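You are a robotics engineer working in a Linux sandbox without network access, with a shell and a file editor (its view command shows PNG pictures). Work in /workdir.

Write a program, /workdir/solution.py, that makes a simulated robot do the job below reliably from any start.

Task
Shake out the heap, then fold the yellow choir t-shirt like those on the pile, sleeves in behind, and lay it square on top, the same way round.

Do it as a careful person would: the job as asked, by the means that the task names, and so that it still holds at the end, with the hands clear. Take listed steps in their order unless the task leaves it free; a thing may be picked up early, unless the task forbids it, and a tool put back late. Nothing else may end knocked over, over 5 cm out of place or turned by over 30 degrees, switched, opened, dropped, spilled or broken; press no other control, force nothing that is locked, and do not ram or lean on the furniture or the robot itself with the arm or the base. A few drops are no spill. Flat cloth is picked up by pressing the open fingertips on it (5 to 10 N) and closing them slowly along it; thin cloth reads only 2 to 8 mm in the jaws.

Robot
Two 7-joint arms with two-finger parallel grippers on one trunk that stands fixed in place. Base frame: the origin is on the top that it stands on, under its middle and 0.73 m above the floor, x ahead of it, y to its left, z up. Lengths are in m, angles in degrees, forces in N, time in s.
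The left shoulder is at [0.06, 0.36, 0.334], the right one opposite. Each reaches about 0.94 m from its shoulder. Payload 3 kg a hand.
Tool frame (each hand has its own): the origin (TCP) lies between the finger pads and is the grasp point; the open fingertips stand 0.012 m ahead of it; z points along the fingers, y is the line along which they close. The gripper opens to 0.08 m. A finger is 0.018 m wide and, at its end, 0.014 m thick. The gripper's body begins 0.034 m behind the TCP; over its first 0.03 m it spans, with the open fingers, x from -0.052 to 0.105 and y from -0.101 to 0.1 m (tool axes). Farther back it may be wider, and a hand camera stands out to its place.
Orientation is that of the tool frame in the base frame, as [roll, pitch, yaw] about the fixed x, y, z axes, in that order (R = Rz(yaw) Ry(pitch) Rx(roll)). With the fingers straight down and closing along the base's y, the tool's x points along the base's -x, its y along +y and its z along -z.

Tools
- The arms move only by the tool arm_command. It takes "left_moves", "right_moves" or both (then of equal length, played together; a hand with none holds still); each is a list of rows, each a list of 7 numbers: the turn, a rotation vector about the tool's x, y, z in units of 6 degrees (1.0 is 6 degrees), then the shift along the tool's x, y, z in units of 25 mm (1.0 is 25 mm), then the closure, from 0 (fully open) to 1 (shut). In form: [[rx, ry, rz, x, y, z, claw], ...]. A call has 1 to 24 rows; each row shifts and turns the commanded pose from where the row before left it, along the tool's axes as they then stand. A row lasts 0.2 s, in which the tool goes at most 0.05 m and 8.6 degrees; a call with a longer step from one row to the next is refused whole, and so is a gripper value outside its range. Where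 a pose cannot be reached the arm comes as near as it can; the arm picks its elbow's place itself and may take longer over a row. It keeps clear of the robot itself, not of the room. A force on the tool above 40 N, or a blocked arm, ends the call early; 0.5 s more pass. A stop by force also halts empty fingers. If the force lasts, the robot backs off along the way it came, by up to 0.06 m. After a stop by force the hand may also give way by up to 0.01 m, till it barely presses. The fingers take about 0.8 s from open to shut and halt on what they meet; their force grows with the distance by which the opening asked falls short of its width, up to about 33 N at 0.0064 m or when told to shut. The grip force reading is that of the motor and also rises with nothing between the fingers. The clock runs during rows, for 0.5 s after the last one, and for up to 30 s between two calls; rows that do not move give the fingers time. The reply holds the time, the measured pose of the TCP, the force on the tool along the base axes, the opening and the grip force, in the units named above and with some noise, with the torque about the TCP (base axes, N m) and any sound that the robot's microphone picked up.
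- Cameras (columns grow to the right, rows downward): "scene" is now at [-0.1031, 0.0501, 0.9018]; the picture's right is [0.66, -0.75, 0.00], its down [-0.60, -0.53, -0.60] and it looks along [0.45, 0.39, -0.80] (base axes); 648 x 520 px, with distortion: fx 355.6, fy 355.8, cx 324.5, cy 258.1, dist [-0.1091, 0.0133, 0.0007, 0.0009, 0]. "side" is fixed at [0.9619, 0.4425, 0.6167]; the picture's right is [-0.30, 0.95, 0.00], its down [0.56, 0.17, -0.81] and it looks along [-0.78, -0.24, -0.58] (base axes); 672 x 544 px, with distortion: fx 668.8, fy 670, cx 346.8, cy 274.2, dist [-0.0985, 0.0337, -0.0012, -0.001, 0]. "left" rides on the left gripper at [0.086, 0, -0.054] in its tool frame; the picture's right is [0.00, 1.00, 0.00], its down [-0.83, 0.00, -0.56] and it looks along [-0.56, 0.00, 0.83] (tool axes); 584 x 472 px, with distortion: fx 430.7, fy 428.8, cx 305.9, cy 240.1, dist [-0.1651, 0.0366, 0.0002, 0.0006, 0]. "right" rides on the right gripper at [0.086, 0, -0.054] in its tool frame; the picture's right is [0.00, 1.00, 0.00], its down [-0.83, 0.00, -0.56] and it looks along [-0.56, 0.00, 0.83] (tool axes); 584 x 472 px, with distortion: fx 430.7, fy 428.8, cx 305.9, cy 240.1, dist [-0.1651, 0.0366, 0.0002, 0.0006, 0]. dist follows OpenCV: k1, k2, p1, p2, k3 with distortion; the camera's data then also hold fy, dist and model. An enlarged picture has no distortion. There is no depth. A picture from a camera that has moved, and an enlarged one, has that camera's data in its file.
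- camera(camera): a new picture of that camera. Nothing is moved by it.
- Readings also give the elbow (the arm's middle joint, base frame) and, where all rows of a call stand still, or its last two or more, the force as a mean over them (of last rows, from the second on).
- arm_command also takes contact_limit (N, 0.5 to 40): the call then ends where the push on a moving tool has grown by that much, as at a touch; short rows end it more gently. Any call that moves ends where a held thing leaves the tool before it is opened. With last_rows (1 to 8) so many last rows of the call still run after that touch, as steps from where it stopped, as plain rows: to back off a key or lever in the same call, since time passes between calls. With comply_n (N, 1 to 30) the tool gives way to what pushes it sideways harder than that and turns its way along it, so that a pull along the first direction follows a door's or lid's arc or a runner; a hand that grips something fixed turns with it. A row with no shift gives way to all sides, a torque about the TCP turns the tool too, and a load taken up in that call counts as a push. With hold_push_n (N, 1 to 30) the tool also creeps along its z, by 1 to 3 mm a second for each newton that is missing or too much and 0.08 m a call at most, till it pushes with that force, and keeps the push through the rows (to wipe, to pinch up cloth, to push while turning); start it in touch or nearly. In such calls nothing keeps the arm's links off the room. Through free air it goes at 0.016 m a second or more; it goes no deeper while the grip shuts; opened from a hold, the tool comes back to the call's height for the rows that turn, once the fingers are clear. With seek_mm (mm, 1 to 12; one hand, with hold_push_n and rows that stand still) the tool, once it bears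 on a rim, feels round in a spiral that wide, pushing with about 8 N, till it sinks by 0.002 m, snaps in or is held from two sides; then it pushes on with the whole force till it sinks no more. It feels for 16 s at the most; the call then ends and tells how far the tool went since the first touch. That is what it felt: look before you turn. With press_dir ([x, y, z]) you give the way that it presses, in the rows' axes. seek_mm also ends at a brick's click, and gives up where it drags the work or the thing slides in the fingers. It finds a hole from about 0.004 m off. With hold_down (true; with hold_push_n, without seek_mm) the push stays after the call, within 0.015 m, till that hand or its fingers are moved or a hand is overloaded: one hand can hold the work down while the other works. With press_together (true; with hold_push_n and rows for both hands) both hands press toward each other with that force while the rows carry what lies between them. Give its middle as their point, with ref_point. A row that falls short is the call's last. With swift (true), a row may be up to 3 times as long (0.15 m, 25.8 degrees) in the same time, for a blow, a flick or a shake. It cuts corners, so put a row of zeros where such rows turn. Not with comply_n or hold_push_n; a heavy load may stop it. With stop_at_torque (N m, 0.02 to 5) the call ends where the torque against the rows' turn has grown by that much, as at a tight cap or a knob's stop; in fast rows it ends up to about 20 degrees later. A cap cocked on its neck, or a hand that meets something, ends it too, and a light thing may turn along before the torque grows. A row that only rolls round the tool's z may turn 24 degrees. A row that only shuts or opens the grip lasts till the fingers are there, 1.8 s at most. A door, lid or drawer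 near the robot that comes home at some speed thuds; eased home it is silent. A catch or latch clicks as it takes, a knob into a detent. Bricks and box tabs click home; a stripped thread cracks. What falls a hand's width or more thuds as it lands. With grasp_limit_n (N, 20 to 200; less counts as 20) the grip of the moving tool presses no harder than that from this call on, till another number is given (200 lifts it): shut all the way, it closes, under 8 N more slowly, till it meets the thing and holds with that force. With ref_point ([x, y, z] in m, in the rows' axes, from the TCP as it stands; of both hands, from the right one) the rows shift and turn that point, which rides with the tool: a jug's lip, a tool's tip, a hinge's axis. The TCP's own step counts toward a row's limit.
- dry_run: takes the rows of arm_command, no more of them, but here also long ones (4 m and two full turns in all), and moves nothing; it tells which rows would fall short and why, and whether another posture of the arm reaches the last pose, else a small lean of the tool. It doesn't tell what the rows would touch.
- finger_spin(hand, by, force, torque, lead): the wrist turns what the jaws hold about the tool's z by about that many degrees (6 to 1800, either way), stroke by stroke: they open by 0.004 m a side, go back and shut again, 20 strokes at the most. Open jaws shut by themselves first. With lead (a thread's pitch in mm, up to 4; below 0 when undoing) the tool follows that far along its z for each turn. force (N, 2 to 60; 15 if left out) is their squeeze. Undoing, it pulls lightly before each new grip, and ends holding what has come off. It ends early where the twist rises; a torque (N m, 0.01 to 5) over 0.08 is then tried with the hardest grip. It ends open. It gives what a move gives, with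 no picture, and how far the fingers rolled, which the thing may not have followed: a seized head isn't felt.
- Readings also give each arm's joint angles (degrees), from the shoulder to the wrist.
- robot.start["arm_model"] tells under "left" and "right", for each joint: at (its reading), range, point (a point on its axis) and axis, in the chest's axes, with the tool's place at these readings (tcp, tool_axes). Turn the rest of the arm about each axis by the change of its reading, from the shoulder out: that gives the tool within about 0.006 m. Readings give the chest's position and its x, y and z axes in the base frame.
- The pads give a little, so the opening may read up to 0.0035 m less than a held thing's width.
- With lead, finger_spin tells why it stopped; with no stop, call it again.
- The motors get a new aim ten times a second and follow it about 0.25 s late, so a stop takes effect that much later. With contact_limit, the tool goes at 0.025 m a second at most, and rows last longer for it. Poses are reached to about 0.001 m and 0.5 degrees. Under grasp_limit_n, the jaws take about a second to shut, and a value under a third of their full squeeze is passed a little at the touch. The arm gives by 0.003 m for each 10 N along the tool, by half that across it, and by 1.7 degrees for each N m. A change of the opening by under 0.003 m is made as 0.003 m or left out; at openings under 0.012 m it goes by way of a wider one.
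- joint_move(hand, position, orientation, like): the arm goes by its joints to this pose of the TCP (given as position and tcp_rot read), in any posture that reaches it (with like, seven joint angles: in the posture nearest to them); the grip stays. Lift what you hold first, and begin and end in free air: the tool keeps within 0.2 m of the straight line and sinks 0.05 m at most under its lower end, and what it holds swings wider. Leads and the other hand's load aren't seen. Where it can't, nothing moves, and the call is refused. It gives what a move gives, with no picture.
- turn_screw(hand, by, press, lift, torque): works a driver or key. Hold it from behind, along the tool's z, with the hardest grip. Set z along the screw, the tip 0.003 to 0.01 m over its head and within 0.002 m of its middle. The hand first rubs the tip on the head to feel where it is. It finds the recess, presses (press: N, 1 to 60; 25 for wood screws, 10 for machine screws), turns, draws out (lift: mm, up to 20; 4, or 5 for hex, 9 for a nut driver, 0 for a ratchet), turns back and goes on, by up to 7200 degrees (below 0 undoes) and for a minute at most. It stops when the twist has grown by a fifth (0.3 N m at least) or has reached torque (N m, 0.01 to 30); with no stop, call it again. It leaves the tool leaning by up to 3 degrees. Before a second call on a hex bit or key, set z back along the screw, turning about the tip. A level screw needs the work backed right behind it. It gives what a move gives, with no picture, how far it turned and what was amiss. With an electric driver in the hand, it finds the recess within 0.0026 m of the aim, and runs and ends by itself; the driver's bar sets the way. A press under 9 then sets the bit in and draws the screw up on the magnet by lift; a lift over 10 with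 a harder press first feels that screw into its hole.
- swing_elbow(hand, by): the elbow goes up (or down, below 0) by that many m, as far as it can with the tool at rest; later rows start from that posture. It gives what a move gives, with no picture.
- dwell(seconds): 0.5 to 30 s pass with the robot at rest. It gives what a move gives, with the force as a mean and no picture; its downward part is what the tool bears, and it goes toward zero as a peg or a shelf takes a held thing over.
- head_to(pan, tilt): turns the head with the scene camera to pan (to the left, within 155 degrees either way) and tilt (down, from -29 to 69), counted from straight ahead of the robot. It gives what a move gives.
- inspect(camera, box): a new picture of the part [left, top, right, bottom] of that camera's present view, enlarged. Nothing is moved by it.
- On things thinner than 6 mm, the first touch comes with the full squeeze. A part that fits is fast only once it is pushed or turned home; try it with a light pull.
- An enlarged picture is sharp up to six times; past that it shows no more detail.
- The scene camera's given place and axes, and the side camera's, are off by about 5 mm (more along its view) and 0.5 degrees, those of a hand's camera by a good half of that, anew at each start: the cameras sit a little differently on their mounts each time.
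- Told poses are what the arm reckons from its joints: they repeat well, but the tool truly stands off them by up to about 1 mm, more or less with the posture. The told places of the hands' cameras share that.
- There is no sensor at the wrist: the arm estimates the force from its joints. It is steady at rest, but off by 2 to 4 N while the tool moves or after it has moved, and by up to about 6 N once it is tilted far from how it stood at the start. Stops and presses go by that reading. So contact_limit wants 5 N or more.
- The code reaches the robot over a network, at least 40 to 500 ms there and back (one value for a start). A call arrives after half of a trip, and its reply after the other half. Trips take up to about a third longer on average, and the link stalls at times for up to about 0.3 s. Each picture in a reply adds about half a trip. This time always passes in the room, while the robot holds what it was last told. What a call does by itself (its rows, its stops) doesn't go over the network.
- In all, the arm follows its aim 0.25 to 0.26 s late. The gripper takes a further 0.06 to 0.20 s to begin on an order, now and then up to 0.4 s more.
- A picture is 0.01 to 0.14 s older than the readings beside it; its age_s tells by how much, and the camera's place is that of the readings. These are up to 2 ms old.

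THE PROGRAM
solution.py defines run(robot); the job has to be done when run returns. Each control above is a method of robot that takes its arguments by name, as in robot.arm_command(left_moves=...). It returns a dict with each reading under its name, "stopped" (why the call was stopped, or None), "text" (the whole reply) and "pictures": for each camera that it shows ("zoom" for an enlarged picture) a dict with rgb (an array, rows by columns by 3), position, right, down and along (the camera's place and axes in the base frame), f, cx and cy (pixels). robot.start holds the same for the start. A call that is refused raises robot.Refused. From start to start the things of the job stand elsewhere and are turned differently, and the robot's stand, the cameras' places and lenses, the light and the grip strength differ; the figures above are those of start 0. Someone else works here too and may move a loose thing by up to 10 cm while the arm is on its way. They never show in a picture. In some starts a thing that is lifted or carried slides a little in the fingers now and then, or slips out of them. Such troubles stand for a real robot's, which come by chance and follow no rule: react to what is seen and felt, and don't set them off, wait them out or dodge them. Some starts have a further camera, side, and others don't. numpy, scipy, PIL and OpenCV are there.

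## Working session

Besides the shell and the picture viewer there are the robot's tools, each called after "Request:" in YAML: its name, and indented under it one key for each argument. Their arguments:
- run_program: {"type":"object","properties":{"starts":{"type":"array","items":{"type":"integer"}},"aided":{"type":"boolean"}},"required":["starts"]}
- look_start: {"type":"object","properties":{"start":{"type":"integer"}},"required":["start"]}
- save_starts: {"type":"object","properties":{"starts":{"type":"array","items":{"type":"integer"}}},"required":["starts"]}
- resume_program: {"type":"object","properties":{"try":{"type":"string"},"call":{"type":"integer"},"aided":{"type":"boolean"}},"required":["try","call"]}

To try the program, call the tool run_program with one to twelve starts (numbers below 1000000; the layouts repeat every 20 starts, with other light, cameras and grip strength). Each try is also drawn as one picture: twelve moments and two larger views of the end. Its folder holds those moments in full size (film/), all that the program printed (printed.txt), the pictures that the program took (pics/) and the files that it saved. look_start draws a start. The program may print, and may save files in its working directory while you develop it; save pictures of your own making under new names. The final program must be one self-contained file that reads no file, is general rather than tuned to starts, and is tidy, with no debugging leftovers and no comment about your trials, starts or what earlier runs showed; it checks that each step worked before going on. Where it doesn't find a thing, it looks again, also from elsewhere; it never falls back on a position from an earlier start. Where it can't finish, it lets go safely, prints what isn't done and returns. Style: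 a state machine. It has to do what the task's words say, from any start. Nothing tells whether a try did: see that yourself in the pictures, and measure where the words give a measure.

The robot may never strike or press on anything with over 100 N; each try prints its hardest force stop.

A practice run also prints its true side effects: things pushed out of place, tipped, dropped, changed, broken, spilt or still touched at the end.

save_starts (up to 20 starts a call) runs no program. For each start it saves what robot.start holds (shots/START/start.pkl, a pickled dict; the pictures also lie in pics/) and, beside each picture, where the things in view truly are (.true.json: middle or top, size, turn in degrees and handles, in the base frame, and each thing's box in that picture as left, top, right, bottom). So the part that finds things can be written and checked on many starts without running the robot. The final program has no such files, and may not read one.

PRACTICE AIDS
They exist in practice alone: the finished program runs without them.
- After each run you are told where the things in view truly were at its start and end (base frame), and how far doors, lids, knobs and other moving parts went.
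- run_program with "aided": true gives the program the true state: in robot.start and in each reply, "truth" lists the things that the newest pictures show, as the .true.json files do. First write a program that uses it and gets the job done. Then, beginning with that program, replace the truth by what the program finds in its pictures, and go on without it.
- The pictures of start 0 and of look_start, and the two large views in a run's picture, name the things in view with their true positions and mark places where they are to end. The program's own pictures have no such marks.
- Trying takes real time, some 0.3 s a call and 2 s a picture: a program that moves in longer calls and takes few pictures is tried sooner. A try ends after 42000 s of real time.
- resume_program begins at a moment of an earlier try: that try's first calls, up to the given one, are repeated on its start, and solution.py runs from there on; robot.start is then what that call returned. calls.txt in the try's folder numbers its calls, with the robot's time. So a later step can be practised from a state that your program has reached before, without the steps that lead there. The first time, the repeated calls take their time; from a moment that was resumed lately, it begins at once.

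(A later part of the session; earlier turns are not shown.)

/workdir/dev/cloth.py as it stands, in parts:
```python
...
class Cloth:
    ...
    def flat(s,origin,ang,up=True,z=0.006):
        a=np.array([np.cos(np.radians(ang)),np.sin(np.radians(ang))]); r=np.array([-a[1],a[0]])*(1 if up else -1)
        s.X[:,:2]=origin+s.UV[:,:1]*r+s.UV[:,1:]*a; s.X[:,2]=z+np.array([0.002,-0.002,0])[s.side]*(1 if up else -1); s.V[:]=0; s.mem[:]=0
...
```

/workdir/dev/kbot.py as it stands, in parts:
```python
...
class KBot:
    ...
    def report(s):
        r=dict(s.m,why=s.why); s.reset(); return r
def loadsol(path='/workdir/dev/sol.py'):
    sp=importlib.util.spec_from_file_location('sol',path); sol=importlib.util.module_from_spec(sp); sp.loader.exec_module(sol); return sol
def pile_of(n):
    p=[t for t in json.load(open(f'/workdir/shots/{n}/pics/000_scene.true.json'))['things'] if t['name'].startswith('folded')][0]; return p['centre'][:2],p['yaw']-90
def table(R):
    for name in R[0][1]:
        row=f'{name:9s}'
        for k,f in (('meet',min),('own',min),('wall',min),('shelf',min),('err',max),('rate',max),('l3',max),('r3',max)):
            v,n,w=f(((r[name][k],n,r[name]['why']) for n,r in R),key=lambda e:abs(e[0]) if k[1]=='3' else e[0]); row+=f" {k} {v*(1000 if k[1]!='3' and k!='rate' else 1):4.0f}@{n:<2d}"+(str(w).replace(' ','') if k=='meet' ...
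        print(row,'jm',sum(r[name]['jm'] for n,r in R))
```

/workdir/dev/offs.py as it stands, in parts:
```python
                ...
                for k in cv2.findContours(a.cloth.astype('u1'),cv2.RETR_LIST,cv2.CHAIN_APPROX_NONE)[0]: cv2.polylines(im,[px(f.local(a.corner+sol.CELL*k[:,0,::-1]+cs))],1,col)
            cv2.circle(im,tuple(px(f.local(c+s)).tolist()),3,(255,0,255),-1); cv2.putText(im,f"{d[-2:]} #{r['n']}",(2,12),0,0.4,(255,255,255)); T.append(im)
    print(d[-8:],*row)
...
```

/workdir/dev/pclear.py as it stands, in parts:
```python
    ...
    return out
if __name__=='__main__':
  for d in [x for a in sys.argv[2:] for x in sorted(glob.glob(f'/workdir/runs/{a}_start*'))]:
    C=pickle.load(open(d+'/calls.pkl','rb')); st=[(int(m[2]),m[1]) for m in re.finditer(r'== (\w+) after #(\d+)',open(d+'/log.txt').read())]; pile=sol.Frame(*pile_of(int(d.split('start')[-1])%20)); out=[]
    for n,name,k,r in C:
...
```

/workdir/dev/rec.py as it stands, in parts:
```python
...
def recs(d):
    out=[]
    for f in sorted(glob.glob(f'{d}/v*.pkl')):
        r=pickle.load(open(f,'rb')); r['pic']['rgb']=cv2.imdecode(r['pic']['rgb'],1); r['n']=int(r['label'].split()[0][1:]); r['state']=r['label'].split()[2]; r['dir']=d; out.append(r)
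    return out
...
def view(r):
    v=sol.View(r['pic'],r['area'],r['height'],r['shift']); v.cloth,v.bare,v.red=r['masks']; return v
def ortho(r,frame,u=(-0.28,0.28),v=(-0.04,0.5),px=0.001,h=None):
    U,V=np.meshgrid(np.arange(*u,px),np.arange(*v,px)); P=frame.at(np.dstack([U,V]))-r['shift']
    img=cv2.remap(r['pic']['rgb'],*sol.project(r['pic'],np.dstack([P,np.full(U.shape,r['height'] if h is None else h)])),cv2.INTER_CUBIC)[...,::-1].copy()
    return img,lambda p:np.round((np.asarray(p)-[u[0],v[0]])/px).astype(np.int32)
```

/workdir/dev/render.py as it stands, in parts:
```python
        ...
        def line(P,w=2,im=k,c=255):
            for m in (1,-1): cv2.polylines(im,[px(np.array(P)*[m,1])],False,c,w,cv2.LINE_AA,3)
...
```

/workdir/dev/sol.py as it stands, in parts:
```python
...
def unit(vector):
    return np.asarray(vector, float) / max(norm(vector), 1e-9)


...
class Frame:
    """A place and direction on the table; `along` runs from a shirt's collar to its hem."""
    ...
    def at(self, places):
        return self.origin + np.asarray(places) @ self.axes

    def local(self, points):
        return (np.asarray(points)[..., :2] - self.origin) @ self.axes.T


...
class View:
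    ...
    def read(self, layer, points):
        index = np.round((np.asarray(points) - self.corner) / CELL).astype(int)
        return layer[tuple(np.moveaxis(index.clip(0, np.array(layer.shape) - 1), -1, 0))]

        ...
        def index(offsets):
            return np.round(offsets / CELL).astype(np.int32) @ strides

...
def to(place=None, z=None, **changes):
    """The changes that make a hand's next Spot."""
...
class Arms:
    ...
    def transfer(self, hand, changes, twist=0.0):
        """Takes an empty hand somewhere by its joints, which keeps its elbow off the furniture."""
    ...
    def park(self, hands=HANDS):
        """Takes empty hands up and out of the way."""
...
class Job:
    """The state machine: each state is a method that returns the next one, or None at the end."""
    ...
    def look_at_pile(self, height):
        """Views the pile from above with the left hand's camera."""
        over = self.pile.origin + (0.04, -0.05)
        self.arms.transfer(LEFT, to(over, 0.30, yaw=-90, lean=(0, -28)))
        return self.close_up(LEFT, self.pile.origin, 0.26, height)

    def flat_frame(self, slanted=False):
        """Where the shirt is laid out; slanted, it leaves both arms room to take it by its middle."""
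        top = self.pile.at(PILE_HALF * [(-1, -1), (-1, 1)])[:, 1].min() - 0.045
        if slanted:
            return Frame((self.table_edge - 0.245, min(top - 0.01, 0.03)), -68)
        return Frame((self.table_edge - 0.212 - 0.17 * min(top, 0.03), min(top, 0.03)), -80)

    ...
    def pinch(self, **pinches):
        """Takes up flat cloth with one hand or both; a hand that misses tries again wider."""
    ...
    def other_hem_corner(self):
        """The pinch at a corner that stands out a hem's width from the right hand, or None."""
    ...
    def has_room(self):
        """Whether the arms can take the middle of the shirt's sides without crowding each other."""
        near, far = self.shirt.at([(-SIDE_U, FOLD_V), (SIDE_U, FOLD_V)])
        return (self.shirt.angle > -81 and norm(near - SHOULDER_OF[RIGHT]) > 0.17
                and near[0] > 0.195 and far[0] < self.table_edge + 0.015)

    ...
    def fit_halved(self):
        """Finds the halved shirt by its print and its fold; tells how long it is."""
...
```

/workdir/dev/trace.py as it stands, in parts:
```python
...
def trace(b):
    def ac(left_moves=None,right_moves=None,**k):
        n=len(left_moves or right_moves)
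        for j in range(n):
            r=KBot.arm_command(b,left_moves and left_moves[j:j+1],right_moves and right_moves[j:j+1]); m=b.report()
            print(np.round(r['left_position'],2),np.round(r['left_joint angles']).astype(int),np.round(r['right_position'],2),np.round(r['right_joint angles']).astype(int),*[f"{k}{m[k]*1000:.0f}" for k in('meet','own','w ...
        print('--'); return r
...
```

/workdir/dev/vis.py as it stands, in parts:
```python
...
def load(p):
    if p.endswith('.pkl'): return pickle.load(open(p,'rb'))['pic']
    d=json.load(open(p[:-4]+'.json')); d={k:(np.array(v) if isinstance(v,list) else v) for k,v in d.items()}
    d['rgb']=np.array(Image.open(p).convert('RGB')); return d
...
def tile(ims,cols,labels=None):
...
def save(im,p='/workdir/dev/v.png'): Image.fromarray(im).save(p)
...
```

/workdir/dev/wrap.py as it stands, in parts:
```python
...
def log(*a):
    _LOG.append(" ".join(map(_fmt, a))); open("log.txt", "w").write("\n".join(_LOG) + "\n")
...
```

```bash
cd /workdir/dev; cat halves.py; cat zoom.py; cat lays.py; cat res.py; cat extra.py; cat rec.py; ls
```

```text
import sys; sys.path.insert(0,'/workdir/dev')
from rec import *
F=sol.Frame
for d in [x for a in sys.argv[1:] for x in sorted(glob.glob(f'/workdir/runs/{a}_start*'))]:
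    R=[r for r in recs(d) if r['area'][0][0]==0.06]
    for a,b in zip(R,R[1:]):
        if b['state']!='take_fold' or len(a['marks'])<2: 
            if b['state']!='take_fold': continue
        import re
        L=open(d+'/log.txt').read(); m=re.search(rf"== halve after #{a['n']} .*\n    pinch left (\[.*?\]).*\n    pinch right (\[.*?\])",L)
        if not m: print('no',d,a['n']); continue
        pl,pr=(np.array(eval(m[k])) for k in(1,2)); f=F((pl+pr)/2,sol.heading(pl-pr)-90); v=view(a)
        red=f.local(v.points[v.red]); red=red[np.abs(red-np.median(red,0)).max(1)<0.06]; c=red.mean(0)
        hem=[f.local(v.edge(f.at((u,0.21)),f.along,0.04))[1] for u in(-0.08,0,0.1)]; top=[f.local(v.edge(f.at((c[0]+u,-0.23)),-f.along,0.04))[1] for u in(-0.05,0.05)]
        w=view(b); red=w.points[w.red]; red=red[np.abs(red-np.median(red,0)).max(1)<0.06]; c2=red.mean(0); g=F(c2,0)
        us=np.linspace(-0.1,0.08,7); e=[g.local(w.edge(g.at((u,0.085)),g.along,0.04))[1] for u in us]; k=np.polyfit(us,e,1); g=F(c2,-np.degrees(k[0]))
        cl=g.local(w.points[w.cloth]); t=cl[np.abs(cl[:,0])<0.085,1].min()
        print(d[-11:],a['n'],f'ang {f.angle:.1f} span {np.linalg.norm(pl-pr):.3f} notes',(c*1000).round(),'hem',(np.array(hem)*1000).round(),'top',(np.array(top)*1000).round(),f'=> d {k[1]*1000:.0f} ang {g.angle:.1f} top {t*1000:.0f} len {(k[1]-t)*1000:.0f} notes at',c2.round(3))
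import sys; sys.path.insert(0,'/workdir/dev')
from rec import *
from vis import top,tile,save
# zoom.py cols res run:n,n run:n
cols=int(sys.argv[1]); res=float(sys.argv[2]); ims=[];labs=[]
for a in sys.argv[3:]:
    d,ns=a.split(':'); d='/workdir/runs/'+d.replace('_','_start')
    for r in recs(d):
        if r['label'].split()[0][1:] in ns.split(',') and r['area'][0][0]==0.06:
            box=(0.2,0.58,-0.34,0.1) if r['state']=='take_fold' else (0.1,0.58,-0.5,0.06)
            im=top(r['pic'],*box,res=res,z=r['height'],grid=False); px=lambda p:(int((box[3]-p[1])/res),int((box[1]-p[0])/res))
            for f in r['frames']: cv2.polylines(im,[np.array([px(p-r['shift']) for p in f])],True,(0,255,255),1)
            for m in r['marks']: cv2.circle(im,px(m-r['shift']),4,(255,0,0),1)
            ims.append(im); labs.append(d[-2:]+' '+r['label'])
save(tile(ims,cols,labs))
import sys; sys.path.insert(0,'/workdir/dev')
from rec import *
from vis import top,tile,save
state=sys.argv[1]; ims=[];labs=[]; res=0.0018
px=lambda p:(int((0.14-p[1])/res),int((0.62-p[0])/res))
for d in [x for a in sys.argv[2:] for x in sorted(glob.glob(a if '/' in a else f'/workdir/runs/{a}_start*' if '_' not in a else f'/workdir/runs/{a}'))]:
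    for r in recs(d):
        if r['state'] in state.split(',') and r['area'][0][0]==0.06:
            v=view(r); im=top(r['pic'],0.08,0.62,-0.53,0.14,res=res,z=0.003,grid=False)
            for f in r['frames']: cv2.polylines(im,[np.array([px(p-r['shift']) for p in f])],True,(0,255,255),1)
            for m in r['marks']: cv2.circle(im,px(m-r['shift']),4,(255,0,0),1)
            T=r['truth']
            if T:
                for j,p in enumerate(T['own_corners']): cv2.putText(im,'HhSs'[j],(px(p)[0]-4,px(p)[1]+4),0,0.5,(255,0,255),2)
            ims.append(im); labs.append(d.split('_start')[-1][-6:]+' '+r['label'].replace('take_','')+f' a{v.area*1000:.0f}')
save(tile(ims,5,labs))
import os
def resume(robot, first, pile, shift, limit=90, **attrs):
    global _P, TIME_LIMIT
    TIME_LIMIT = limit
    _P = Proxy(robot); _P.state = "start"
    job = DevJob(_P); job.pile = Frame(pile[:2], pile[2]); job.shift = np.array(shift); job.errors = [job.shift]; job.head = WORK_HEAD; job.table_edge = 0.545
    job.__dict__.update(attrs); job.survey = getattr(job, first); job.run(); log("END done", job.done, "t", _P.t, "real", _time.time() - _T0)
    return job
SNAP_IN, SNAP_ROWS, STOP_AT = ("stack",), 12, ("recover", "take_heap", "take_hem", "take_side", "hang", "check")
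def run(robot):
    job = resume(robot, "assess", (0.306, 0.203, 5.0), (-0.002, -0.001), sleeves_behind=True)
    arms, pile = job.arms, job.pile
    _P.state = "see"
    arms.park([RIGHT]); job.look_at_pile(0.06); snap(("side",)); _dump()
    for u, v in ((0.07, 0.07), (0.07, -0.055), (-0.075, 0.07)):
        p = pile.at((u, v)); yaw = pile.angle - 90
        arms.move(BRISK, left=[to(p, 0.115, yaw=yaw, gap=0.04, lean=levelled(LEFT, p, yaw))])
        arms.move(left=[to(p, 0.06)], contact_limit=8)
        arms.move(left=[to(p, 0.12)])
    job.look_at_pile(0.06); snap(("side",)); _dump()
    arms.park()
import sys,glob,pickle,cv2,numpy as np; sys.path.insert(0,'/workdir/dev')
from kbot import loadsol
sol=loadsol()
def recs(d):
    out=[]
    for f in sorted(glob.glob(f'{d}/v*.pkl')):
        r=pickle.load(open(f,'rb')); r['pic']['rgb']=cv2.imdecode(r['pic']['rgb'],1); r['n']=int(r['label'].split()[0][1:]); r['state']=r['label'].split()[2]; r['dir']=d; out.append(r)
    return out
def get(run,start,n): return [r for r in recs(f'/workdir/runs/{run:03d}_start{start}') if r['n']==n][0]
def view(r):
    v=sol.View(r['pic'],r['area'],r['height'],r['shift']); v.cloth,v.bare,v.red=r['masks']; return v
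def ortho(r,frame,u=(-0.28,0.28),v=(-0.04,0.5),px=0.001,h=None):
    U,V=np.meshgrid(np.arange(*u,px),np.arange(*v,px)); P=frame.at(np.dstack([U,V]))-r['shift']
    img=cv2.remap(r['pic']['rgb'],*sol.project(r['pic'],np.dstack([P,np.full(U.shape,r['height'] if h is None else h)])),cv2.INTER_CUBIC)[...,::-1].copy()
    return img,lambda p:np.round((np.asarray(p)-[u[0],v[0]])/px).astype(np.int32)
afeas.py
amap.py
build.sh
cloth.py
clr.py
collide.py
draw.py
e1.py
e2.py
e3.py
e4.py
e5.py
e6.py
e7.py
elb.py
extra.py
free.py
halves.py
heaps
ink.py
jit.py
judge.py
kbot.py
keval.py
kin.py
kintest.py
lays.py
lg.py
lg.sh
lib0.py
lib1.py
m_scene0.png
m_scene1.png
m_side0.png
m_side1.png
matplotlib_free.py
mock.py
mock0.py
mrun.py
offs.py
pclear.py
pilemove.py
pileview.py
rec.py
render.py
replay.py
res.py
sheet.py
shifts.py
snaps.py
sol.py
sol_017.py
sol_018.py
sol_019.py
sol_020pre.py
sopt.py
spr.py
st.py
survey2.py
tips.py
tips2.py
tops.py
tops2.py
tops3.py
trace.py
tw.py
v.png
v2.png
va.png
vb.png
vc.png
vis.py
wrap.py
zoom.py
```

```bash
cd /workdir/dev; cat > keval.py <<'E'
from kbot import *
from multiprocessing import Pool
class FakeView:
    height=0.003; area=0.1; points=np.zeros((1,2)); cloth=np.array([True])
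    def edge(self,p,o,span=0): return p
    def seam(self,*a): return 0
def one(n):
    sol=loadsol(); b=KBot(n); job=sol.Job(b); arms=job.arms; job.pile=sol.Frame(*pile_of(n)); job.table_edge=0.545; job.view=FakeView(); R={}
    arms.shake=lambda n:None; job.aimed=lambda p:p; job.close_up=lambda *a:None; job.look=lambda *a:True; job.seen=lambda *a,**k:1; job.fit_halved=lambda:0.232; sol.find_pile=lambda *a:(job.pile,1)
    def step(name,f):
        if PICK and not any(name.startswith(k) for k in PICK): return
        f(); R[name]=b.report()
    arms.park(); b.report(); flat=job.flat_frame(); sl=job.flat_frame(True); job.view.tip=lambda o,near=None,r=0:(near+0.013*o,0)
    for name,o,ang,up in (('A',(0.41,-0.03),-120,False),('A2',(0.36,-0.02),-100,False),('Aup',(0.37,-0.02),-111,True),('Aflat',flat.origin,-80,True),('Aflip',flat.origin,-74,False),('AC',(0.52,-0.28),164,True),('Afar',(0.46,-0.05),-132,False),('Anear',(0.28,-0.03),-64,True)):
        job.shirt=sol.Frame(o,ang); job.print_up=up; step(name+'t',job.take_shoulders); step(name+'l',job.lay_by_shoulders); step(name+'p',arms.park)
    def hem(tip):
        arms.holding=set(); arms.transfer('right',sol.to((0.36,-0.455),0.07,yaw=90,lean=(0,0))); arms.holding={'right'}; b.report()
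        job.view.tip=lambda o,near=None,r=0:(np.array(tip),sol.unit(np.array([-0.8,-0.4]))); p=job.other_hem_corner(); job.pinch(left=p)
    for k,tip in enumerate(((0.53,-0.22),(0.5,-0.19),(0.45,-0.17))):
        step(f'B{k}t',lambda:hem(tip)); step(f'B{k}l',job.lay_by_hem)
    job.view.tip=lambda o,near=None,r=0:(near+0.013*o,0); arms.holding=set(); arms.park(); b.report()
    job.holds={'left':sol.SHOULDER_HOLD,'right':sol.HEM_HOLD}; job.print_up=False; job.lays=0
    step('Sinward',job.lay_by_side); step('Spark1',arms.park); job.print_up=True; step('Sfirst',job.lay_by_side); step('Spark1b',arms.park); job.lays=1; job.shirt=sol.Frame(flat.at((-0.045,0)),-80); step('Ssideb',job.take_side); step('Soutb',job.lay_by_side); step('Spark1c',arms.park); job.shirt=sol.Frame(flat.at((0.028,0)),flat.angle)
    step('Sside',job.take_side); step('Soutward',job.lay_by_side); step('Spark2',arms.park)
    job.shirt=sl; step('Sside2',job.take_side); step('Sout2',job.lay_by_side); step('Spark3',arms.park)
    for name,f,d,a in (('Hsl',sl,(0,0),0),('Hslin',sl,(-0.03,0),0),('Hsllow',sl,(0,0.03),0),('Hslt',sl,(0.0,0),-6),('Hslt2',sl,(-0.02,0),8),('Hflat',flat,(0,0),0),('Hflat3',flat,(0,0),4),('Hflatin',flat,(-0.03,0),4),('Hflatlow',flat,(0,0.035),0)):
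        job.shirt=sol.Frame(f.at(d),f.angle+a)
        if not job.has_room(): name+='X'
        step(name,job.halve); step('P'+name,arms.park)
    job.shirt=sl
    step('Fhalve',job.halve); step('Ffold',job.take_fold); step('Fstack',job.stack); step('Fpat',job.pat); step('Fpark3',lambda:(job.look_at_pile(0),arms.park()))
    return n,R
PICK=sys.argv[2].split(',') if len(sys.argv)>2 else None
if __name__=='__main__':
    N=eval(sys.argv[1]) if len(sys.argv)>1 else range(20)
    with Pool(2) as p: R=p.map(one,N)
    for name in sorted({k for n,r in R for k in r},key=lambda k:min(list(r).index(k) for n,r in R if k in r)):
        Q=[(n,{name:r[name]}) for n,r in R if name in r]; print(f'{len(Q):2d}',end=' '); table(Q)
E
time python3 keval.py "[0,2,10,13,18,19,4,9]" B,S,H,F 2>&1 | cut -c1-200
```

```text
 8 B0t       meet   89@4 (5,5) own  223@18 wall  191@18 shelf  767@2  err    0@13 rate   26@13 l3   -7@10 r3    0@0  jm 0
 8 B0l       meet   44@18(8,1) own  104@0  wall   49@0  shelf  238@13 err    0@18 rate   15@19 l3   24@18 r3   13@18 jm 8
 8 B1t       meet  102@4 (5,5) own  217@18 wall  184@18 shelf  774@2  err    0@4  rate   20@13 l3   -7@10 r3    0@0  jm 0
 8 B1l       meet   44@18(8,1) own  105@0  wall   51@0  shelf  240@13 err    0@2  rate   15@19 l3   26@18 r3   14@18 jm 8
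 8 B2t       meet  115@4 (5,5) own  210@18 wall  175@18 shelf  778@2  err    0@4  rate   16@4  l3   -7@10 r3    0@0  jm 0
 8 B2l       meet   43@18(8,1) own  106@0  wall   51@0  shelf  243@13 err    0@2  rate   15@0  l3   27@18 r3   16@18 jm 8
 8 Sinward   meet  162@13(6,1) own   83@19 wall   81@0  shelf  207@18 err    0@13 rate   11@13 l3   11@13 r3  -18@13 jm 0
 8 Spark1    meet  142@13(8,1) own   83@0  wall   96@0  shelf  209@18 err    0@18 rate   19@13 l3   10@13 r3  -14@13 jm 16
 8 Sfirst    meet   94@13(8,1) own   64@4  wall    8@13 shelf  197@13 err    0@0  rate   14@13 l3   28@18 r3  -19@13 jm 0
 8 Spark1b   meet  165@13(6,5) own  193@0  wall  133@18 shelf  209@18 err    0@0  rate   12@0  l3   18@18 r3  -20@13 jm 16
 8 Ssideb    meet  162@13(6,5) own  193@0  wall  148@0  shelf  209@18 err    0@18 rate   14@18 l3   -6@13 r3    0@18 jm 8
 8 Soutb     meet   24@13(8,1) own  112@0  wall   17@0  shelf  216@0  err    0@13 rate   14@0  l3   26@0  r3  -12@13 jm 0
 8 Spark1c   meet  155@13(6,5) own  193@0  wall  133@18 shelf  209@18 err    0@0  rate   11@0  l3   12@18 r3   -3@13 jm 16
 8 Sside     meet  176@13(6,5) own  193@0  wall  148@0  shelf  209@18 err    0@9  rate   15@13 l3   -6@10 r3    0@18 jm 8
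 8 Soutward  meet   25@13(8,1) own   81@0  wall   15@0  shelf  212@0  err    0@13 rate   15@0  l3   23@0  r3  -19@13 jm 0
 8 Spark2    meet  161@13(6,5) own  193@0  wall  133@18 shelf  209@18 err    0@13 rate   11@13 l3    8@18 r3   -9@13 jm 16
 8 Sside2    meet  169@13(6,5) own  193@0  wall  148@0  shelf  209@18 err    0@9  rate   17@13 l3   -5@10 r3    0@4  jm 8
 8 Sout2     meet   25@13(8,1) own   69@0  wall   13@0  shelf  205@0  err    0@13 rate   16@0  l3   27@18 r3  -24@13 jm 0
 8 Spark3    meet  164@13(6,5) own  193@0  wall  133@18 shelf  209@18 err    0@9  rate   12@9  l3   13@18 r3  -15@13 jm 16
 8 Hsl       meet   41@13(5,6) own   71@13 wall   62@13 shelf  102@0  err    0@18 rate   29@10 l3  -11@10 r3   43@10 jm 8
 7 Hslin     meet   29@19(5,6) own   60@9  wall   75@9  shelf   98@0  err    0@9  rate   50@10 l3   26@4  r3  -57@0  jm 12
 1 HslinX    meet   28@13(5,6) own   53@13 wall   61@13 shelf  111@13 err    0@13 rate   45@13 l3   24@13 r3  -49@13 jm 1
 8 Hsllow    meet   42@13(5,6) own   25@18 wall   51@13 shelf  118@0  err    0@13 rate   73@19 l3   39@4  r3 -111@19 jm 16
 8 Hslt      meet   20@13(5,6) own   50@19 wall   71@13 shelf   55@0  err    0@18 rate   57@10 l3   27@0  r3 -145@0  jm 16
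 8 Hslt2     meet   54@10(5,5) own   24@13 wall   54@13 shelf  122@0  err    0@13 rate   68@13 l3   27@0  r3 -144@0  jm 16
 8 Hflat     meet   23@13(5,6) own   54@13 wall   54@18 shelf   79@13 err    1@18 rate   44@10 l3   31@0  r3  -53@13 jm 16
 8 Hflat3    meet   37@13(5,6) own   25@13 wall   73@13 shelf   15@2  err    0@4  rate   56@13 l3   25@18 r3 -119@18 jm 14
 8 Hflatin   meet   16@13(5,6) own   18@10 wall   62@10 shelf   67@13 err    1@18 rate   58@13 l3   27@18 r3 -115@18 jm 16
 8 Hflatlow  meet   19@13(5,6) own   14@13 wall   61@13 shelf   64@0  err    0@4  rate   52@0  l3   26@18 r3 -105@13 jm 16
 8 Fhalve    meet   42@0 (5,5) own   32@0  wall   62@13 shelf  102@0  err    0@13 rate   72@19 l3   25@13 r3 -111@2  jm 15
 8 Ffold     meet   21@13(5,6) own  100@13 wall   91@0  shelf  184@13 err    0@0  rate   25@13 l3   23@2  r3  -44@10 jm 25
 8 Fstack    meet   22@13(8,9) own   98@13 wall   64@13 shelf  112@18 err    0@18 rate   24@18 l3   27@13 r3   47@13 jm 0
 8 Fpat      meet   42@13(8,9) own  113@10 wall  133@18 shelf  209@18 err    0@10 rate   18@10 l3  -19@2  r3    0@0  jm 16
 8 Fpark3    meet  302@18(5,1) own  113@10 wall  133@18 shelf  940@13 err    0@0  rate    0@0  l3    0@0  r3    0@0  jm 16
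real	0m22.185s
user	0m38.850s
sys	0m0.229s
```

```bash
cd /workdir/dev; python3 keval.py "range(20)" H,F,P 2>&1 | grep -v " PH" | cut -c1-200;  python3 keval.py "range(20)" A 2>&1 | cut -c1-200
```

```text
20 Hsl       meet   36@5 (5,6) own   66@5  wall   54@5  shelf  102@6  err    0@18 rate   29@6  l3  -11@11 r3   43@8  jm 20
 3 HslinX    meet   16@5 (5,6) own   48@5  wall   52@5  shelf  111@13 err    0@13 rate   25@13 l3  -11@7  r3   36@5  jm 3
17 Hslin     meet   20@16(5,6) own   55@16 wall   66@16 shelf   98@6  err    0@18 rate   26@3  l3  -11@11 r3   43@8  jm 17
20 Hsllow    meet   38@5 (5,6) own   68@5  wall   40@5  shelf  118@6  err    0@1  rate   27@5  l3  -11@11 r3   30@15 jm 19
 1 HsltX     meet   16@5 (5,6) own   53@5  wall   60@5  shelf  100@5  err    0@5  rate   26@5  l3  -10@5  r3  -39@5  jm 1
19 Hslt      meet   18@7 (5,6) own   50@19 wall   70@7  shelf   55@6  err    0@11 rate   57@10 l3  -11@11 r3 -145@0  jm 19
20 Hslt2     meet   53@5 (5,6) own   68@5  wall   38@5  shelf  122@6  err    0@18 rate   26@6  l3  -11@11 r3   34@1  jm 19
20 Hflat     meet   20@5 (5,6) own   46@7  wall   54@8  shelf   57@7  err    1@12 rate   52@7  l3  -11@11 r3 -145@7  jm 20
20 Hflat3    meet   31@5 (5,6) own   59@10 wall   63@5  shelf   59@10 err    0@4  rate   54@10 l3  -11@11 r3  -69@10 jm 20
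20 Hflatin   meet   13@5 (5,6) own   41@16 wall   64@5  shelf   59@16 err    1@12 rate   52@16 l3  -11@11 r3 -145@16 jm 20
20 Hflatlow  meet   19@13(5,6) own   46@0  wall   52@5  shelf   64@0  err    0@15 rate   50@0  l3  -10@11 r3  -66@0  jm 20
20 Fhalve    meet   36@5 (5,6) own   66@5  wall   54@5  shelf  102@6  err    0@18 rate   29@6  l3  -11@11 r3   43@8  jm 20
20 Ffold     meet   13@5 (5,6) own   98@5  wall   91@0  shelf  183@5  err    0@0  rate   28@5  l3   25@6  r3  -44@6  jm 66
20 Fstack    meet   16@5 (5,6) own   98@5  wall   55@5  shelf  111@7  err    0@18 rate   24@18 l3   27@5  r3   51@5  jm 0
20 Fpat      meet   42@13(8,9) own  113@10 wall  133@18 shelf  209@12 err    0@10 rate   18@10 l3  -21@6  r3    0@0  jm 40
20 Fpark3    meet  302@5 (5,1) own  113@10 wall  133@18 shelf  929@3  err    0@0  rate    0@0  l3    0@0  r3    0@0  jm 40
20 At        meet   99@5 (6,5) own  155@10 wall  133@18 shelf  215@15 err    0@6  rate   14@10 l3  -13@10 r3  -16@8  jm 40
20 Al        meet   24@16(5,6) own   87@5  wall   34@5  shelf  153@5  err    0@6  rate   30@10 l3   17@5  r3  -23@5  jm 0
20 Ap        meet   69@12(5,6) own   99@5  wall  133@18 shelf  179@5  err    0@5  rate   24@4  l3   17@5  r3   23@15 jm 40
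20 A2t       meet   95@13(6,5) own  168@10 wall  133@18 shelf  212@15 err    0@10 rate   11@10 l3   11@8  r3  -17@10 jm 40
20 A2l       meet   16@16(5,6) own   87@5  wall   35@5  shelf  155@5  err    0@7  rate   25@10 l3  -23@7  r3  -23@14 jm 0
20 A2p       meet   61@12(5,6) own   99@5  wall  133@18 shelf  179@5  err    0@5  rate   25@4  l3   -9@10 r3   23@0  jm 40
20 Aupt      meet   93@5 (6,5) own  145@10 wall  133@18 shelf  211@15 err    0@7  rate   15@10 l3  -10@10 r3  -17@8  jm 40
20 Aupl      meet   16@13(5,6) own   87@5  wall   35@5  shelf  155@5  err    0@6  rate   33@8  l3  -22@7  r3   22@4  jm 0
20 Aupp      meet   62@10(5,6) own   99@5  wall  133@18 shelf  180@5  err    0@13 rate   25@4  l3   -8@10 r3   24@0  jm 40
20 Aflatt    meet   37@7 (5,6) own   50@5  wall  148@0  shelf  209@12 err    0@18 rate   42@5  l3  -11@11 r3   28@5  jm 20
20 Aflatl    meet   22@16(5,6) own   24@5  wall   31@7  shelf    2@5  err    0@12 rate  107@5  l3   12@5  r3  146@5  jm 0
20 Aflatp    meet   67@12(5,6) own   35@5  wall  133@18 shelf  179@7  err    0@12 rate   19@7  l3   11@5  r3   99@5  jm 40
20 Aflipt    meet   35@12(5,6) own   72@5  wall  148@0  shelf  209@12 err    0@4  rate   34@5  l3  -11@11 r3   22@4  jm 20
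20 Aflipl    meet   22@16(5,6) own   72@5  wall   17@5  shelf  109@7  err    0@7  rate   60@5  l3   13@5  r3   57@5  jm 0
20 Aflipp    meet   67@12(5,6) own   95@5  wall  133@18 shelf  182@7  err    0@7  rate   42@5  l3   13@5  r3   26@5  jm 40
20 ACt       meet   80@13(5,5) own  147@0  wall  148@0  shelf  209@12 err    0@0  rate   20@13 l3   -6@10 r3    5@1  jm 20
20 ACl       meet   27@16(5,6) own   52@5  wall   43@16 shelf  245@12 err    0@15 rate   60@8  l3   21@5  r3   70@15 jm 0
20 ACp       meet   70@6 (5,6) own   79@5  wall   67@5  shelf  209@12 err    0@12 rate   94@5  l3   22@5  r3   67@5  jm 40
20 Afart     meet   67@5 (6,5) own  187@0  wall  133@18 shelf  216@15 err    0@7  rate   10@19 l3   10@6  r3  -17@8  jm 40
20 Afarl     meet   30@3 (5,6) own   85@5  wall   33@5  shelf  147@5  err    0@7  rate   21@4  l3   26@5  r3  -24@5  jm 0
20 Afarp     meet   72@12(5,6) own  100@5  wall  133@18 shelf  178@5  err    0@5  rate   21@4  l3   28@5  r3   20@0  jm 40
20 Aneart    meet    3@13(5,6) own   91@8  wall  148@0  shelf  209@12 err    0@0  rate   14@18 l3   -9@11 r3   16@18 jm 20
20 Anearl    meet    3@7 (5,6) own   64@7  wall   27@5  shelf   62@5  err    0@7  rate   19@5  l3   15@5  r3  -41@5  jm 0
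20 Anearp    meet   69@12(5,6) own   99@5  wall  133@18 shelf  163@5  err    0@16 rate   43@5  l3   15@5  r3  -26@5  jm 40
```

```bash
cd /workdir/dev; for d in /workdir/runs/019_start*; do echo $d; awk '/^== /{p=($2=="halve")} p' $d/log.txt | grep -v offset | cut -c1-230; done | head -80
```

```text
/workdir/runs/019_start22
== halve after #142 t=249.8 holding=[]
    pinch left [0.484, -0.185] yaw -175.5
    pinch right [0.215, -0.206] yaw 4.5
  #143 t=252.9 r=4450 a | l6 [0.482, -0.185, 0.108] F[-1.7, 1.3, -1.9] g35.1 e0.26,0.15 q3=7 | r6 [0.212, -0.206, 0.111] F[2.1, -2.5, 2.1] g34.8 e0.02,-0.31 q3=43
  #144 t=255.1 r=4454 j | r0 [0.212, -0.206, 0.111] F[1.4, 0.3, 2.7] g34.8 e0.07,-0.36 q3=-6
  #147 t=257.4 r=4474 a | l4 [0.484, -0.185, 0.02] F[0.1, 0.8, -1.9] g35.1 e0.28,0.14 q3=8 | r4 [0.214, -0.206, 0.02] F[2.4, -1.6, 1.4] g33.9 e0.15,-0.26 q3=-5
  #148 t=259.8 r=4510 a | l9 [0.482, -0.186, 0.017] F[-2.2, 2.2, 8.6] g2.7 e0.28,0.14 q3=8 | r9 [0.213, -0.206, 0.017] F[1.3, -2.5, 6.1] g4.8 e0.16,-0.25 q3=-4
  #149 t=266.2 r=4618 a | l24 [0.426, 0.03, 0.084] F[0.2, 1.7, -3.6] g2.1 e0.22,0.28 q3=23 | r24 [0.428, -0.24, 0.087] F[0.2, -0.4, 2.0] g4.2 e0.17,-0.32 q3=-13
  #150 t=267.2 r=4639 a | l2 [0.489, 0.03, 0.028] F[-0.9, 1.6, -1.0] g2.1 e0.28,0.26 q3=17 | r2 [0.488, -0.24, 0.028] F[-0.9, -1.3, 1.4] g4.2 e0.24,-0.28 q3=-7
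  #151 t=268.2 r=4656 a | l2 [0.489, 0.03, 0.028] F[-1.8, 0.8, -3.2] g35.1 e0.28,0.26 q3=17 | r2 [0.488, -0.24, 0.028] F[0.1, -1.4, -0.2] g35.1 e0.24,-0.28 q3=-7
/workdir/runs/019_start25
== halve after #205 t=395.4 holding=[]
    pinch left [0.501, -0.226] yaw -172.5
    pinch right [0.219, -0.263] yaw 7.5
  #206 t=398.4 r=6282 a | l6 [0.501, -0.225, 0.107] F[-0.2, 0.7, -1.2] g35.2 e0.27,0.14 q3=8 | r6 [0.219, -0.263, 0.109] F[-1.7, 0.1, 1.3] g35.4 e0.06,-0.31 q3=35
  #207 t=400.3 r=6288 j | r0 [0.219, -0.263, 0.108] F[-1.2, 1.8, 1.5] g35.4 e0.08,-0.35 q3=2
  #210 t=403.3 r=6339 a | l4 [0.502, -0.226, 0.02] F[0.2, 2.5, 2.0] g34.3 e0.28,0.13 q3=9 | r4 [0.218, -0.263, 0.022] F[-1.9, 1.4, 1.8] g33.6 e0.19,-0.29 q3=0
  #211 t=405.8 r=6389 a | l9 [0.499, -0.227, 0.017] F[1.5, 0.7, 6.2] g3.7 e0.28,0.13 q3=9 | r9 [0.216, -0.264, 0.018] F[-1.1, 1.7, 6.5] g2.1 e0.19,-0.29 q3=1
  #212 t=412.6 r=6538 a | l24 [0.396, -0.011, 0.116] F[-0.3, 0.9, 1.8] g3.2 e0.19,0.26 q3=18 | r24 [0.397, -0.296, 0.118] F[-0.2, 0.8, 1.0] g1.8 e0.11,-0.38 q3=-37
  #213 t=414.1 r=6573 a | l3 [0.488, -0.01, 0.028] F[2.6, 1.2, 0.6] g3.2 e0.27,0.23 q3=11 | r3 [0.488, -0.296, 0.028] F[-1.8, 1.1, 0.6] g1.8 e0.24,-0.27 q3=-19
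  #214 t=416.1 r=6615 a | l2 [0.489, -0.01, 0.028] F[2.6, 0.9, -0.9] g35.2 e0.27,0.23 q3=11 | r2 [0.49, -0.296, 0.029] F[-1.8, 1.1, -0.2] g35.0 e0.24,-0.27 q3=-19
/workdir/runs/019_start27
/workdir/runs/019_start33
== halve after #133 t=229.8 holding=[]
    pinch left [0.482, -0.208] yaw -173.5
    pinch right [0.208, -0.239] yaw 6.5
  #134 t=232.8 r=4580 a | l7 [0.481, -0.208, 0.108] F[0.2, 1.9, -1.0] g34.9 e0.27,0.15 q3=13 | r7 [0.207, -0.24, 0.108] F[1.1, 0.4, 0.0] g34.9 e0.05,-0.31 q3=38
  #135 t=234.5 r=4585 j | r0 [0.207, -0.24, 0.108] F[0.7, 0.5, 0.2] g34.9 e0.07,-0.34 q3=5
  #138 t=237.1 r=4609 a | l5 [0.482, -0.209, 0.019] F[0.2, 1.3, 0.4] g33.6 e0.28,0.14 q3=13 | r5 [0.208, -0.239, 0.02] F[1.2, -0.2, -1.5] g33.9 e0.18,-0.28 q3=4
  #139 t=239.5 r=4652 a | l9 [0.48, -0.211, 0.017] F[1.8, 1.0, 5.7] g3.5 e0.28,0.14 q3=14 | r9 [0.208, -0.239, 0.018] F[1.6, 0.2, 3.2] g4.2 e0.18,-0.28 q3=4
  #140 t=240.4 r=4672 a | l24 [0.48, -0.211, 0.019] F[1.0, 0.9, 1.0] g3.2 e0.30,0.15 q3=20 | r24 [0.208, -0.239, 0.017] F[1.7, -0.4, 5.4] g4.2 e0.18,-0.28 q3=4 stopped in row 1 (right hand): the force on the tool passed its limit 
   TROUBLE Overload('stopped in row 1 (right hand): the force on the tool passed its limit at 49 N (the readings are from after the stop); the commanded pose is now the measured one')
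== halve after #145 t=253.8 holding=[]
    pinch left [0.482, -0.207] yaw -173.5
    pinch right [0.207, -0.238] yaw 6.5
  #146 t=256.5 r=4765 a | l7 [0.483, -0.206, 0.11] F[0.4, 0.8, -0.9] g35.2 e0.26,0.15 q3=8 | r7 [0.205, -0.24, 0.108] F[1.4, -0.3, -0.2] g35.2 e0.04,-0.30 q3=44
  #147 t=258.4 r=4771 j | r0 [0.205, -0.24, 0.108] F[1.2, -0.9, -0.5] g35.2 e0.07,-0.34 q3=5
  #150 t=260.8 r=4795 a | l5 [0.483, -0.207, 0.02] F[0.3, 1.1, 2.0] g33.9 e0.28,0.13 q3=8 | r5 [0.206, -0.238, 0.021] F[1.4, 0.5, -0.8] g32.0 e0.18,-0.28 q3=4
  #151 t=263.8 r=4845 a | l9 [0.48, -0.208, 0.017] F[2.2, 1.8, 5.4] g2.2 e0.28,0.13 q3=8 | r9 [0.205, -0.238, 0.017] F[0.5, -0.2, 4.5] g5.4 e0.18,-0.28 q3=4
  #152 t=270.0 r=4946 a | l24 [0.398, 0.001, 0.117] F[-0.6, 1.2, -0.5] g1.9 e0.20,0.28 q3=33 | r24 [0.398, -0.276, 0.118] F[0.7, -0.5, -1.0] g2.9 e0.11,-0.37 q3=-31
  #153 t=271.4 r=4970 a | l3 [0.488, 0.001, 0.028] F[-1.2, 1.1, -0.2] g1.9 e0.29,0.26 q3=21 | r3 [0.488, -0.276, 0.028] F[0.7, -0.4, 0.1] g2.9 e0.24,-0.27 q3=-17
  #154 t=272.4 r=4985 a | l2 [0.488, 0.001, 0.028] F[-0.6, 1.4, -0.4] g34.9 e0.29,0.26 q3=21 | r2 [0.488, -0.276, 0.028] F[0.6, -0.6, 0.0] g34.9 e0.24,-0.27 q3=-17
/workdir/runs/019_start38
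== halve after #58 t=110.9 holding=[]
    pinch left [0.508, -0.152] yaw -167.5
    pinch right [0.224, -0.215] yaw 12.5
  #59 t=113.7 r=2035 a | l6 [0.508, -0.153, 0.109] F[0.7, -0.1, 0.0] g34.6 e0.27,0.17 q3=5 | r6 [0.223, -0.216, 0.11] F[-0.5, 0.7, 1.7] g35.4 e0.04,-0.31 q3=36
  #60 t=116.0 r=2042 j | r0 [0.223, -0.216, 0.11] F[-2.7, 1.5, 1.6] g35.4 e0.07,-0.35 q3=-2
  #63 t=119.0 r=2068 a | l4 [0.507, -0.152, 0.019] F[0.9, -0.6, 0.6] g34.6 e0.28,0.15 q3=6 | r4 [0.225, -0.215, 0.02] F[-0.1, 0.4, 1.2] g32.2 e0.17,-0.27 q3=-2
  #64 t=121.6 r=2113 a | l9 [0.506, -0.153, 0.016] F[0.5, -1.0, 6.3] g3.1 e0.28,0.15 q3=6 | r9 [0.225, -0.214, 0.018] F[-1.3, 0.8, 3.6] g2.3 e0.17,-0.26 q3=-1
  #65 t=127.2 r=2257 a | l24 [0.431, 0.039, 0.086] F[1.3, 0.9, 1.1] g3.1 e0.19,0.25 q3=3 | r24 [0.431, -0.25, 0.086] F[-1.4, 0.4, 2.2] g2.1 e0.16,-0.30 q3=-36
  #66 t=128.4 r=2296 a | l2 [0.492, 0.039, 0.028] F[0.4, 1.5, -0.2] g3.1 e0.25,0.22 q3=0 | r2 [0.492, -0.249, 0.029] F[-1.0, 1.0, 1.7] g2.1 e0.23,-0.25 q3=-20
  #67 t=129.6 r=2342 a | l2 [0.491, 0.039, 0.027] F[0.3, 1.4, -0.6] g35.1 e0.25,0.22 q3=0 | r2 [0.492, -0.249, 0.029] F[-2.0, 1.1, 0.1] g35.1 e0.23,-0.25 q3=-20
/workdir/runs/019_start39
== halve after #58 t=99.7 holding=[]
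    pinch left [0.495, -0.135] yaw -165.0
    pinch right [0.21, -0.212] yaw 15.0
  #59 t=102.8 r=1943 a | l6 [0.498, -0.135, 0.11] F[-0.3, -0.8, 1.5] g35.6 e0.26,0.18 q3=4 | r6 [0.208, -0.212, 0.11] F[1.6, 0.4, -1.8] g35.2 e0.03,-0.31 q3=38
  #60 t=105.5 r=1950 j | r0 [0.208, -0.212, 0.11] F[1.6, -1.0, -0.9] g35.2 e0.07,-0.35 q3=-3
  #63 t=107.6 r=1969 a | l4 [0.496, -0.135, 0.019] F[-0.2, -1.0, 2.8] g32.4 e0.28,0.16 q3=6 | r4 [0.209, -0.212, 0.02] F[0.0, 0.5, 0.2] g32.2 e0.16,-0.26 q3=-3
  #64 t=110.0 r=2005 a | l9 [0.494, -0.136, 0.016] F[-0.3, -0.5, 7.5] g2.8 e0.28,0.16 q3=6 | r9 [0.208, -0.211, 0.018] F[1.6, 0.0, 1.2] g3.0 e0.16,-0.26 q3=-2
  #65 t=115.5 r=2115 a | l24 [0.426, 0.044, 0.087] F[-1.0, -1.7, 2.8] g2.8 e0.19,0.25 q3=3 | r24 [0.428, -0.254, 0.087] F[1.7, 1.0, 0.2] g2.8 e0.15,-0.29 q3=-45
  #66 t=116.5 r=2139 a | l2 [0.488, 0.042, 0.028] F[-1.2, -1.2, 1.4] g2.8 e0.25,0.23 q3=2 | r2 [0.488, -0.253, 0.028] F[0.5, 0.5, -1.2] g2.8 e0.23,-0.24 q3=-24
  #67 t=117.5 r=2164 a | l2 [0.488, 0.042, 0.028] F[0.3, -1.8, 2.2] g34.8 e0.25,0.23 q3=2 | r2 [0.488, -0.253, 0.028] F[0.4, -0.3, -0.3] g34.8 e0.23,-0.24 q3=-24
== halve after #157 t=262.9 holding=[]
    pinch left [0.484, -0.19] yaw -176.5
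    pinch right [0.21, -0.207] yaw 3.5
  #158 t=265.3 r=4456 a | l6 [0.484, -0.19, 0.11] F[0.1, -0.4, 0.9] g35.0 e0.26,0.15 q3=8 | r6 [0.211, -0.207, 0.109] F[2.1, -0.2, -1.8] g34.8 e0.03,-0.31 q3=41
  #159 t=267.4 r=4461 j | r0 [0.211, -0.207, 0.109] F[0.7, 0.6, -2.3] g34.8 e0.07,-0.35 q3=-5
  #162 t=269.7 r=4481 a | l5 [0.484, -0.19, 0.018] F[-1.9, -1.0, 3.0] g34.0 e0.28,0.14 q3=7 | r5 [0.21, -0.207, 0.02] F[1.6, -0.7, -0.6] g32.0 e0.15,-0.26 q3=-4
  #163 t=272.0 r=4519 a | l9 [0.483, -0.19, 0.017] F[1.6, -1.2, 5.9] g4.0 e0.28,0.14 q3=7 | r9 [0.21, -0.207, 0.017] F[-0.1, 0.0, 8.0] g2.6 e0.15,-0.25 q3=-3
  #164 t=275.4 r=4581 a | l24 [0.477, -0.168, 0.248] F[-0.1, -0.2, 0.8] g3.8 e0.23,0.19 q3=8 | r24 [0.213, -0.225, 0.248] F[0.6, -0.7, -1.7] g2.4 e-0.11,-0.35 q3=30 stopped in row 9 (left hand): the arm was blocked (arm near the o
   TROUBLE Overload('stopped in row 9 (left hand): the arm was blocked (arm near the other arm); the commanded pose is now the measured one')
== halve after #226 t=382.1 holding=[]
    pinch left [0.504, -0.141] yaw -161.0
    pinch right [0.226, -0.237] yaw 19.0
  #227 t=384.4 r=5982 a | l6 [0.502, -0.141, 0.108] F[0.8, -1.5, 1.2] g34.6 e0.26,0.18 q3=4 | r6 [0.225, -0.237, 0.11] F[0.4, -1.6, -1.6] g35.2 e0.05,-0.32 q3=32
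  #228 t=386.0 r=5986 j | r0 [0.225, -0.237, 0.11] F[0.7, -1.4, -1.2] g35.2 e0.07,-0.35 q3=4
  #231 t=388.1 r=6006 a | l4 [0.504, -0.142, 0.019] F[0.4, -0.4, 2.3] g34.6 e0.28,0.16 q3=6 | r4 [0.226, -0.237, 0.021] F[0.4, -0.6, -0.3] g32.0 e0.18,-0.28 q3=3
```

```bash
cd /workdir/dev; cat > chk_half.py <<'E'
import sys,re; sys.path.insert(0,'/workdir/dev')
from rec import *
from vis import top,tile,save
F=sol.Frame; ims=[];labs=[]
for d in [x for a in sys.argv[1:] for x in sorted(glob.glob(f'/workdir/runs/{a}_start*'))]:
    C=pickle.load(open(d+'/calls.pkl','rb'))
    for r in recs(d):
        if r['state']!='take_fold' or r['area'][0][0]!=0.06: continue
        L=open(d+'/log.txt').read(); n0=[int(m) for m in re.findall(r"== take_fold after #(\d+)",L) if int(m)<r['n']]
        if not n0: continue
        rd=[c for c in C if c[0]==n0[-1]][0][3]; end=(np.array(rd['left_position'][:2])+rd['right_position'][:2])/2
        job=sol.Job.__new__(sol.Job); job.view=v=view(r); job.shirt=F(end-(0.225,0),0)
        try: length=job.fit_halved()
        except Exception as e: print(d,e); continue
        s=job.shirt; sh=s.local(v.edge(s.at((-0.1,0.025)),-s.along))[1]
        cl=s.local(v.points[v.cloth]); band=cl[(cl[:,1]>length-0.03)&(cl[:,1]<length-0.01)]
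        print(d[-11:],r['n'],f'len {length*1000:.0f} ang {s.angle:.1f} sh {sh*1000:.0f} seams {v.seam(s,-1):.1f} {v.seam(s,1):.1f} sides',(band[:,0].min()*1000).round(),(band[:,0].max()*1000).round())
        im,px=ortho(r,s,(-0.28,0.28),(-0.03,0.29),0.0011)
        for u in(-0.085,0.085): cv2.line(im,px((u,0)),px((u,length)),(255,0,0),1)
        for vv in(0,length): cv2.line(im,px((-0.1,vv)),px((0.1,vv)),(255,0,0),1)
        cv2.circle(im,px((-0.085,length-0.013)),4,(0,0,255)); cv2.circle(im,px((-0.085,np.clip(sh+0.02,0.036,0.06))),4,(0,0,255))
        ims.append(im); labs.append(d[-11:]+f" {r['n']}")
save(tile(ims,3,labs))
E
python3 chk_half.py 017 018 019; grep -n "def save" -A4 vis.py; grep -n "def top" -A10 vis.py
```

```text
/017_start0 16 len 235 ang 1.5 sh 26 seams 2.4 2.3 sides -164.0 159.0
018_start13 194 len 237 ang 2.4 sh 25 seams 2.9 2.3 sides -152.0 159.0
/018_start4 165 len 229 ang 0.2 sh 15 seams 3.7 2.4 sides -161.0 145.0
019_start22 157 len 242 ang -0.7 sh 25 seams 2.6 3.5 sides -160.0 156.0
019_start25 220 len 249 ang -0.5 sh 31 seams 2.5 3.2 sides -161.0 145.0
019_start33 160 len 240 ang 1.3 sh 35 seams 2.5 2.3 sides -153.0 149.0
019_start38 73 len 237 ang 2.7 sh 30 seams 2.2 2.1 sides -163.0 96.0
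019_start39 73 len 222 ang 2.2 sh 7 seams 2.5 3.2 sides -166.0 110.0
019_start39 244 len 232 ang 1.7 sh 19 seams 2.4 5.5 sides -174.0 129.0
34:def save(im,p='/workdir/dev/v.png'): Image.fromarray(im).save(p)
35-def shot(path,x0=0.06,x1=0.62,y0=-0.50,y1=0.10,res=0.001,z=0.003,grid=True):
36-    D=pickle.load(open(path,'rb'))
37-    im=top(D['pic'],x0,x1,y0,y1,res=res,z=z,grid=grid)
38-    for T in [t for t in (D.get('truth') or []) if t['name'].startswith('yellow')]:
14:def top(pic,x0,x1,y0,y1,res=0.002,z=0.0,grid=True):
15-    xs=np.arange(x1,x0,-res); ys=np.arange(y1,y0,-res)
16-    X,Y=np.meshgrid(xs,ys,indexing='ij')
17-    uv=project(pic,np.stack([X,Y,np.full_like(X,z)],-1)).astype(np.float32)
18-    im=cv2.remap(pic['rgb'],uv[...,0],uv[...,1],cv2.INTER_CUBIC)
19-    if grid:
20-        for x in np.arange(np.ceil(x0*10)/10,x1,0.1):
21-            r=int(round((x1-x)/res)); im[r:r+1,::4]=255; cv2.putText(im,f'{x:.1f}',(2,r-2),0,0.35,(255,255,255))
22-        for y in np.arange(np.ceil(y0*10)/10,y1,0.1):
23-            c=int(round((y1-y)/res)); im[::4,c:c+1]=255; cv2.putText(im,f'{y:.1f}',(c+2,10),0,0.35,(255,255,255))
24-    return im
```

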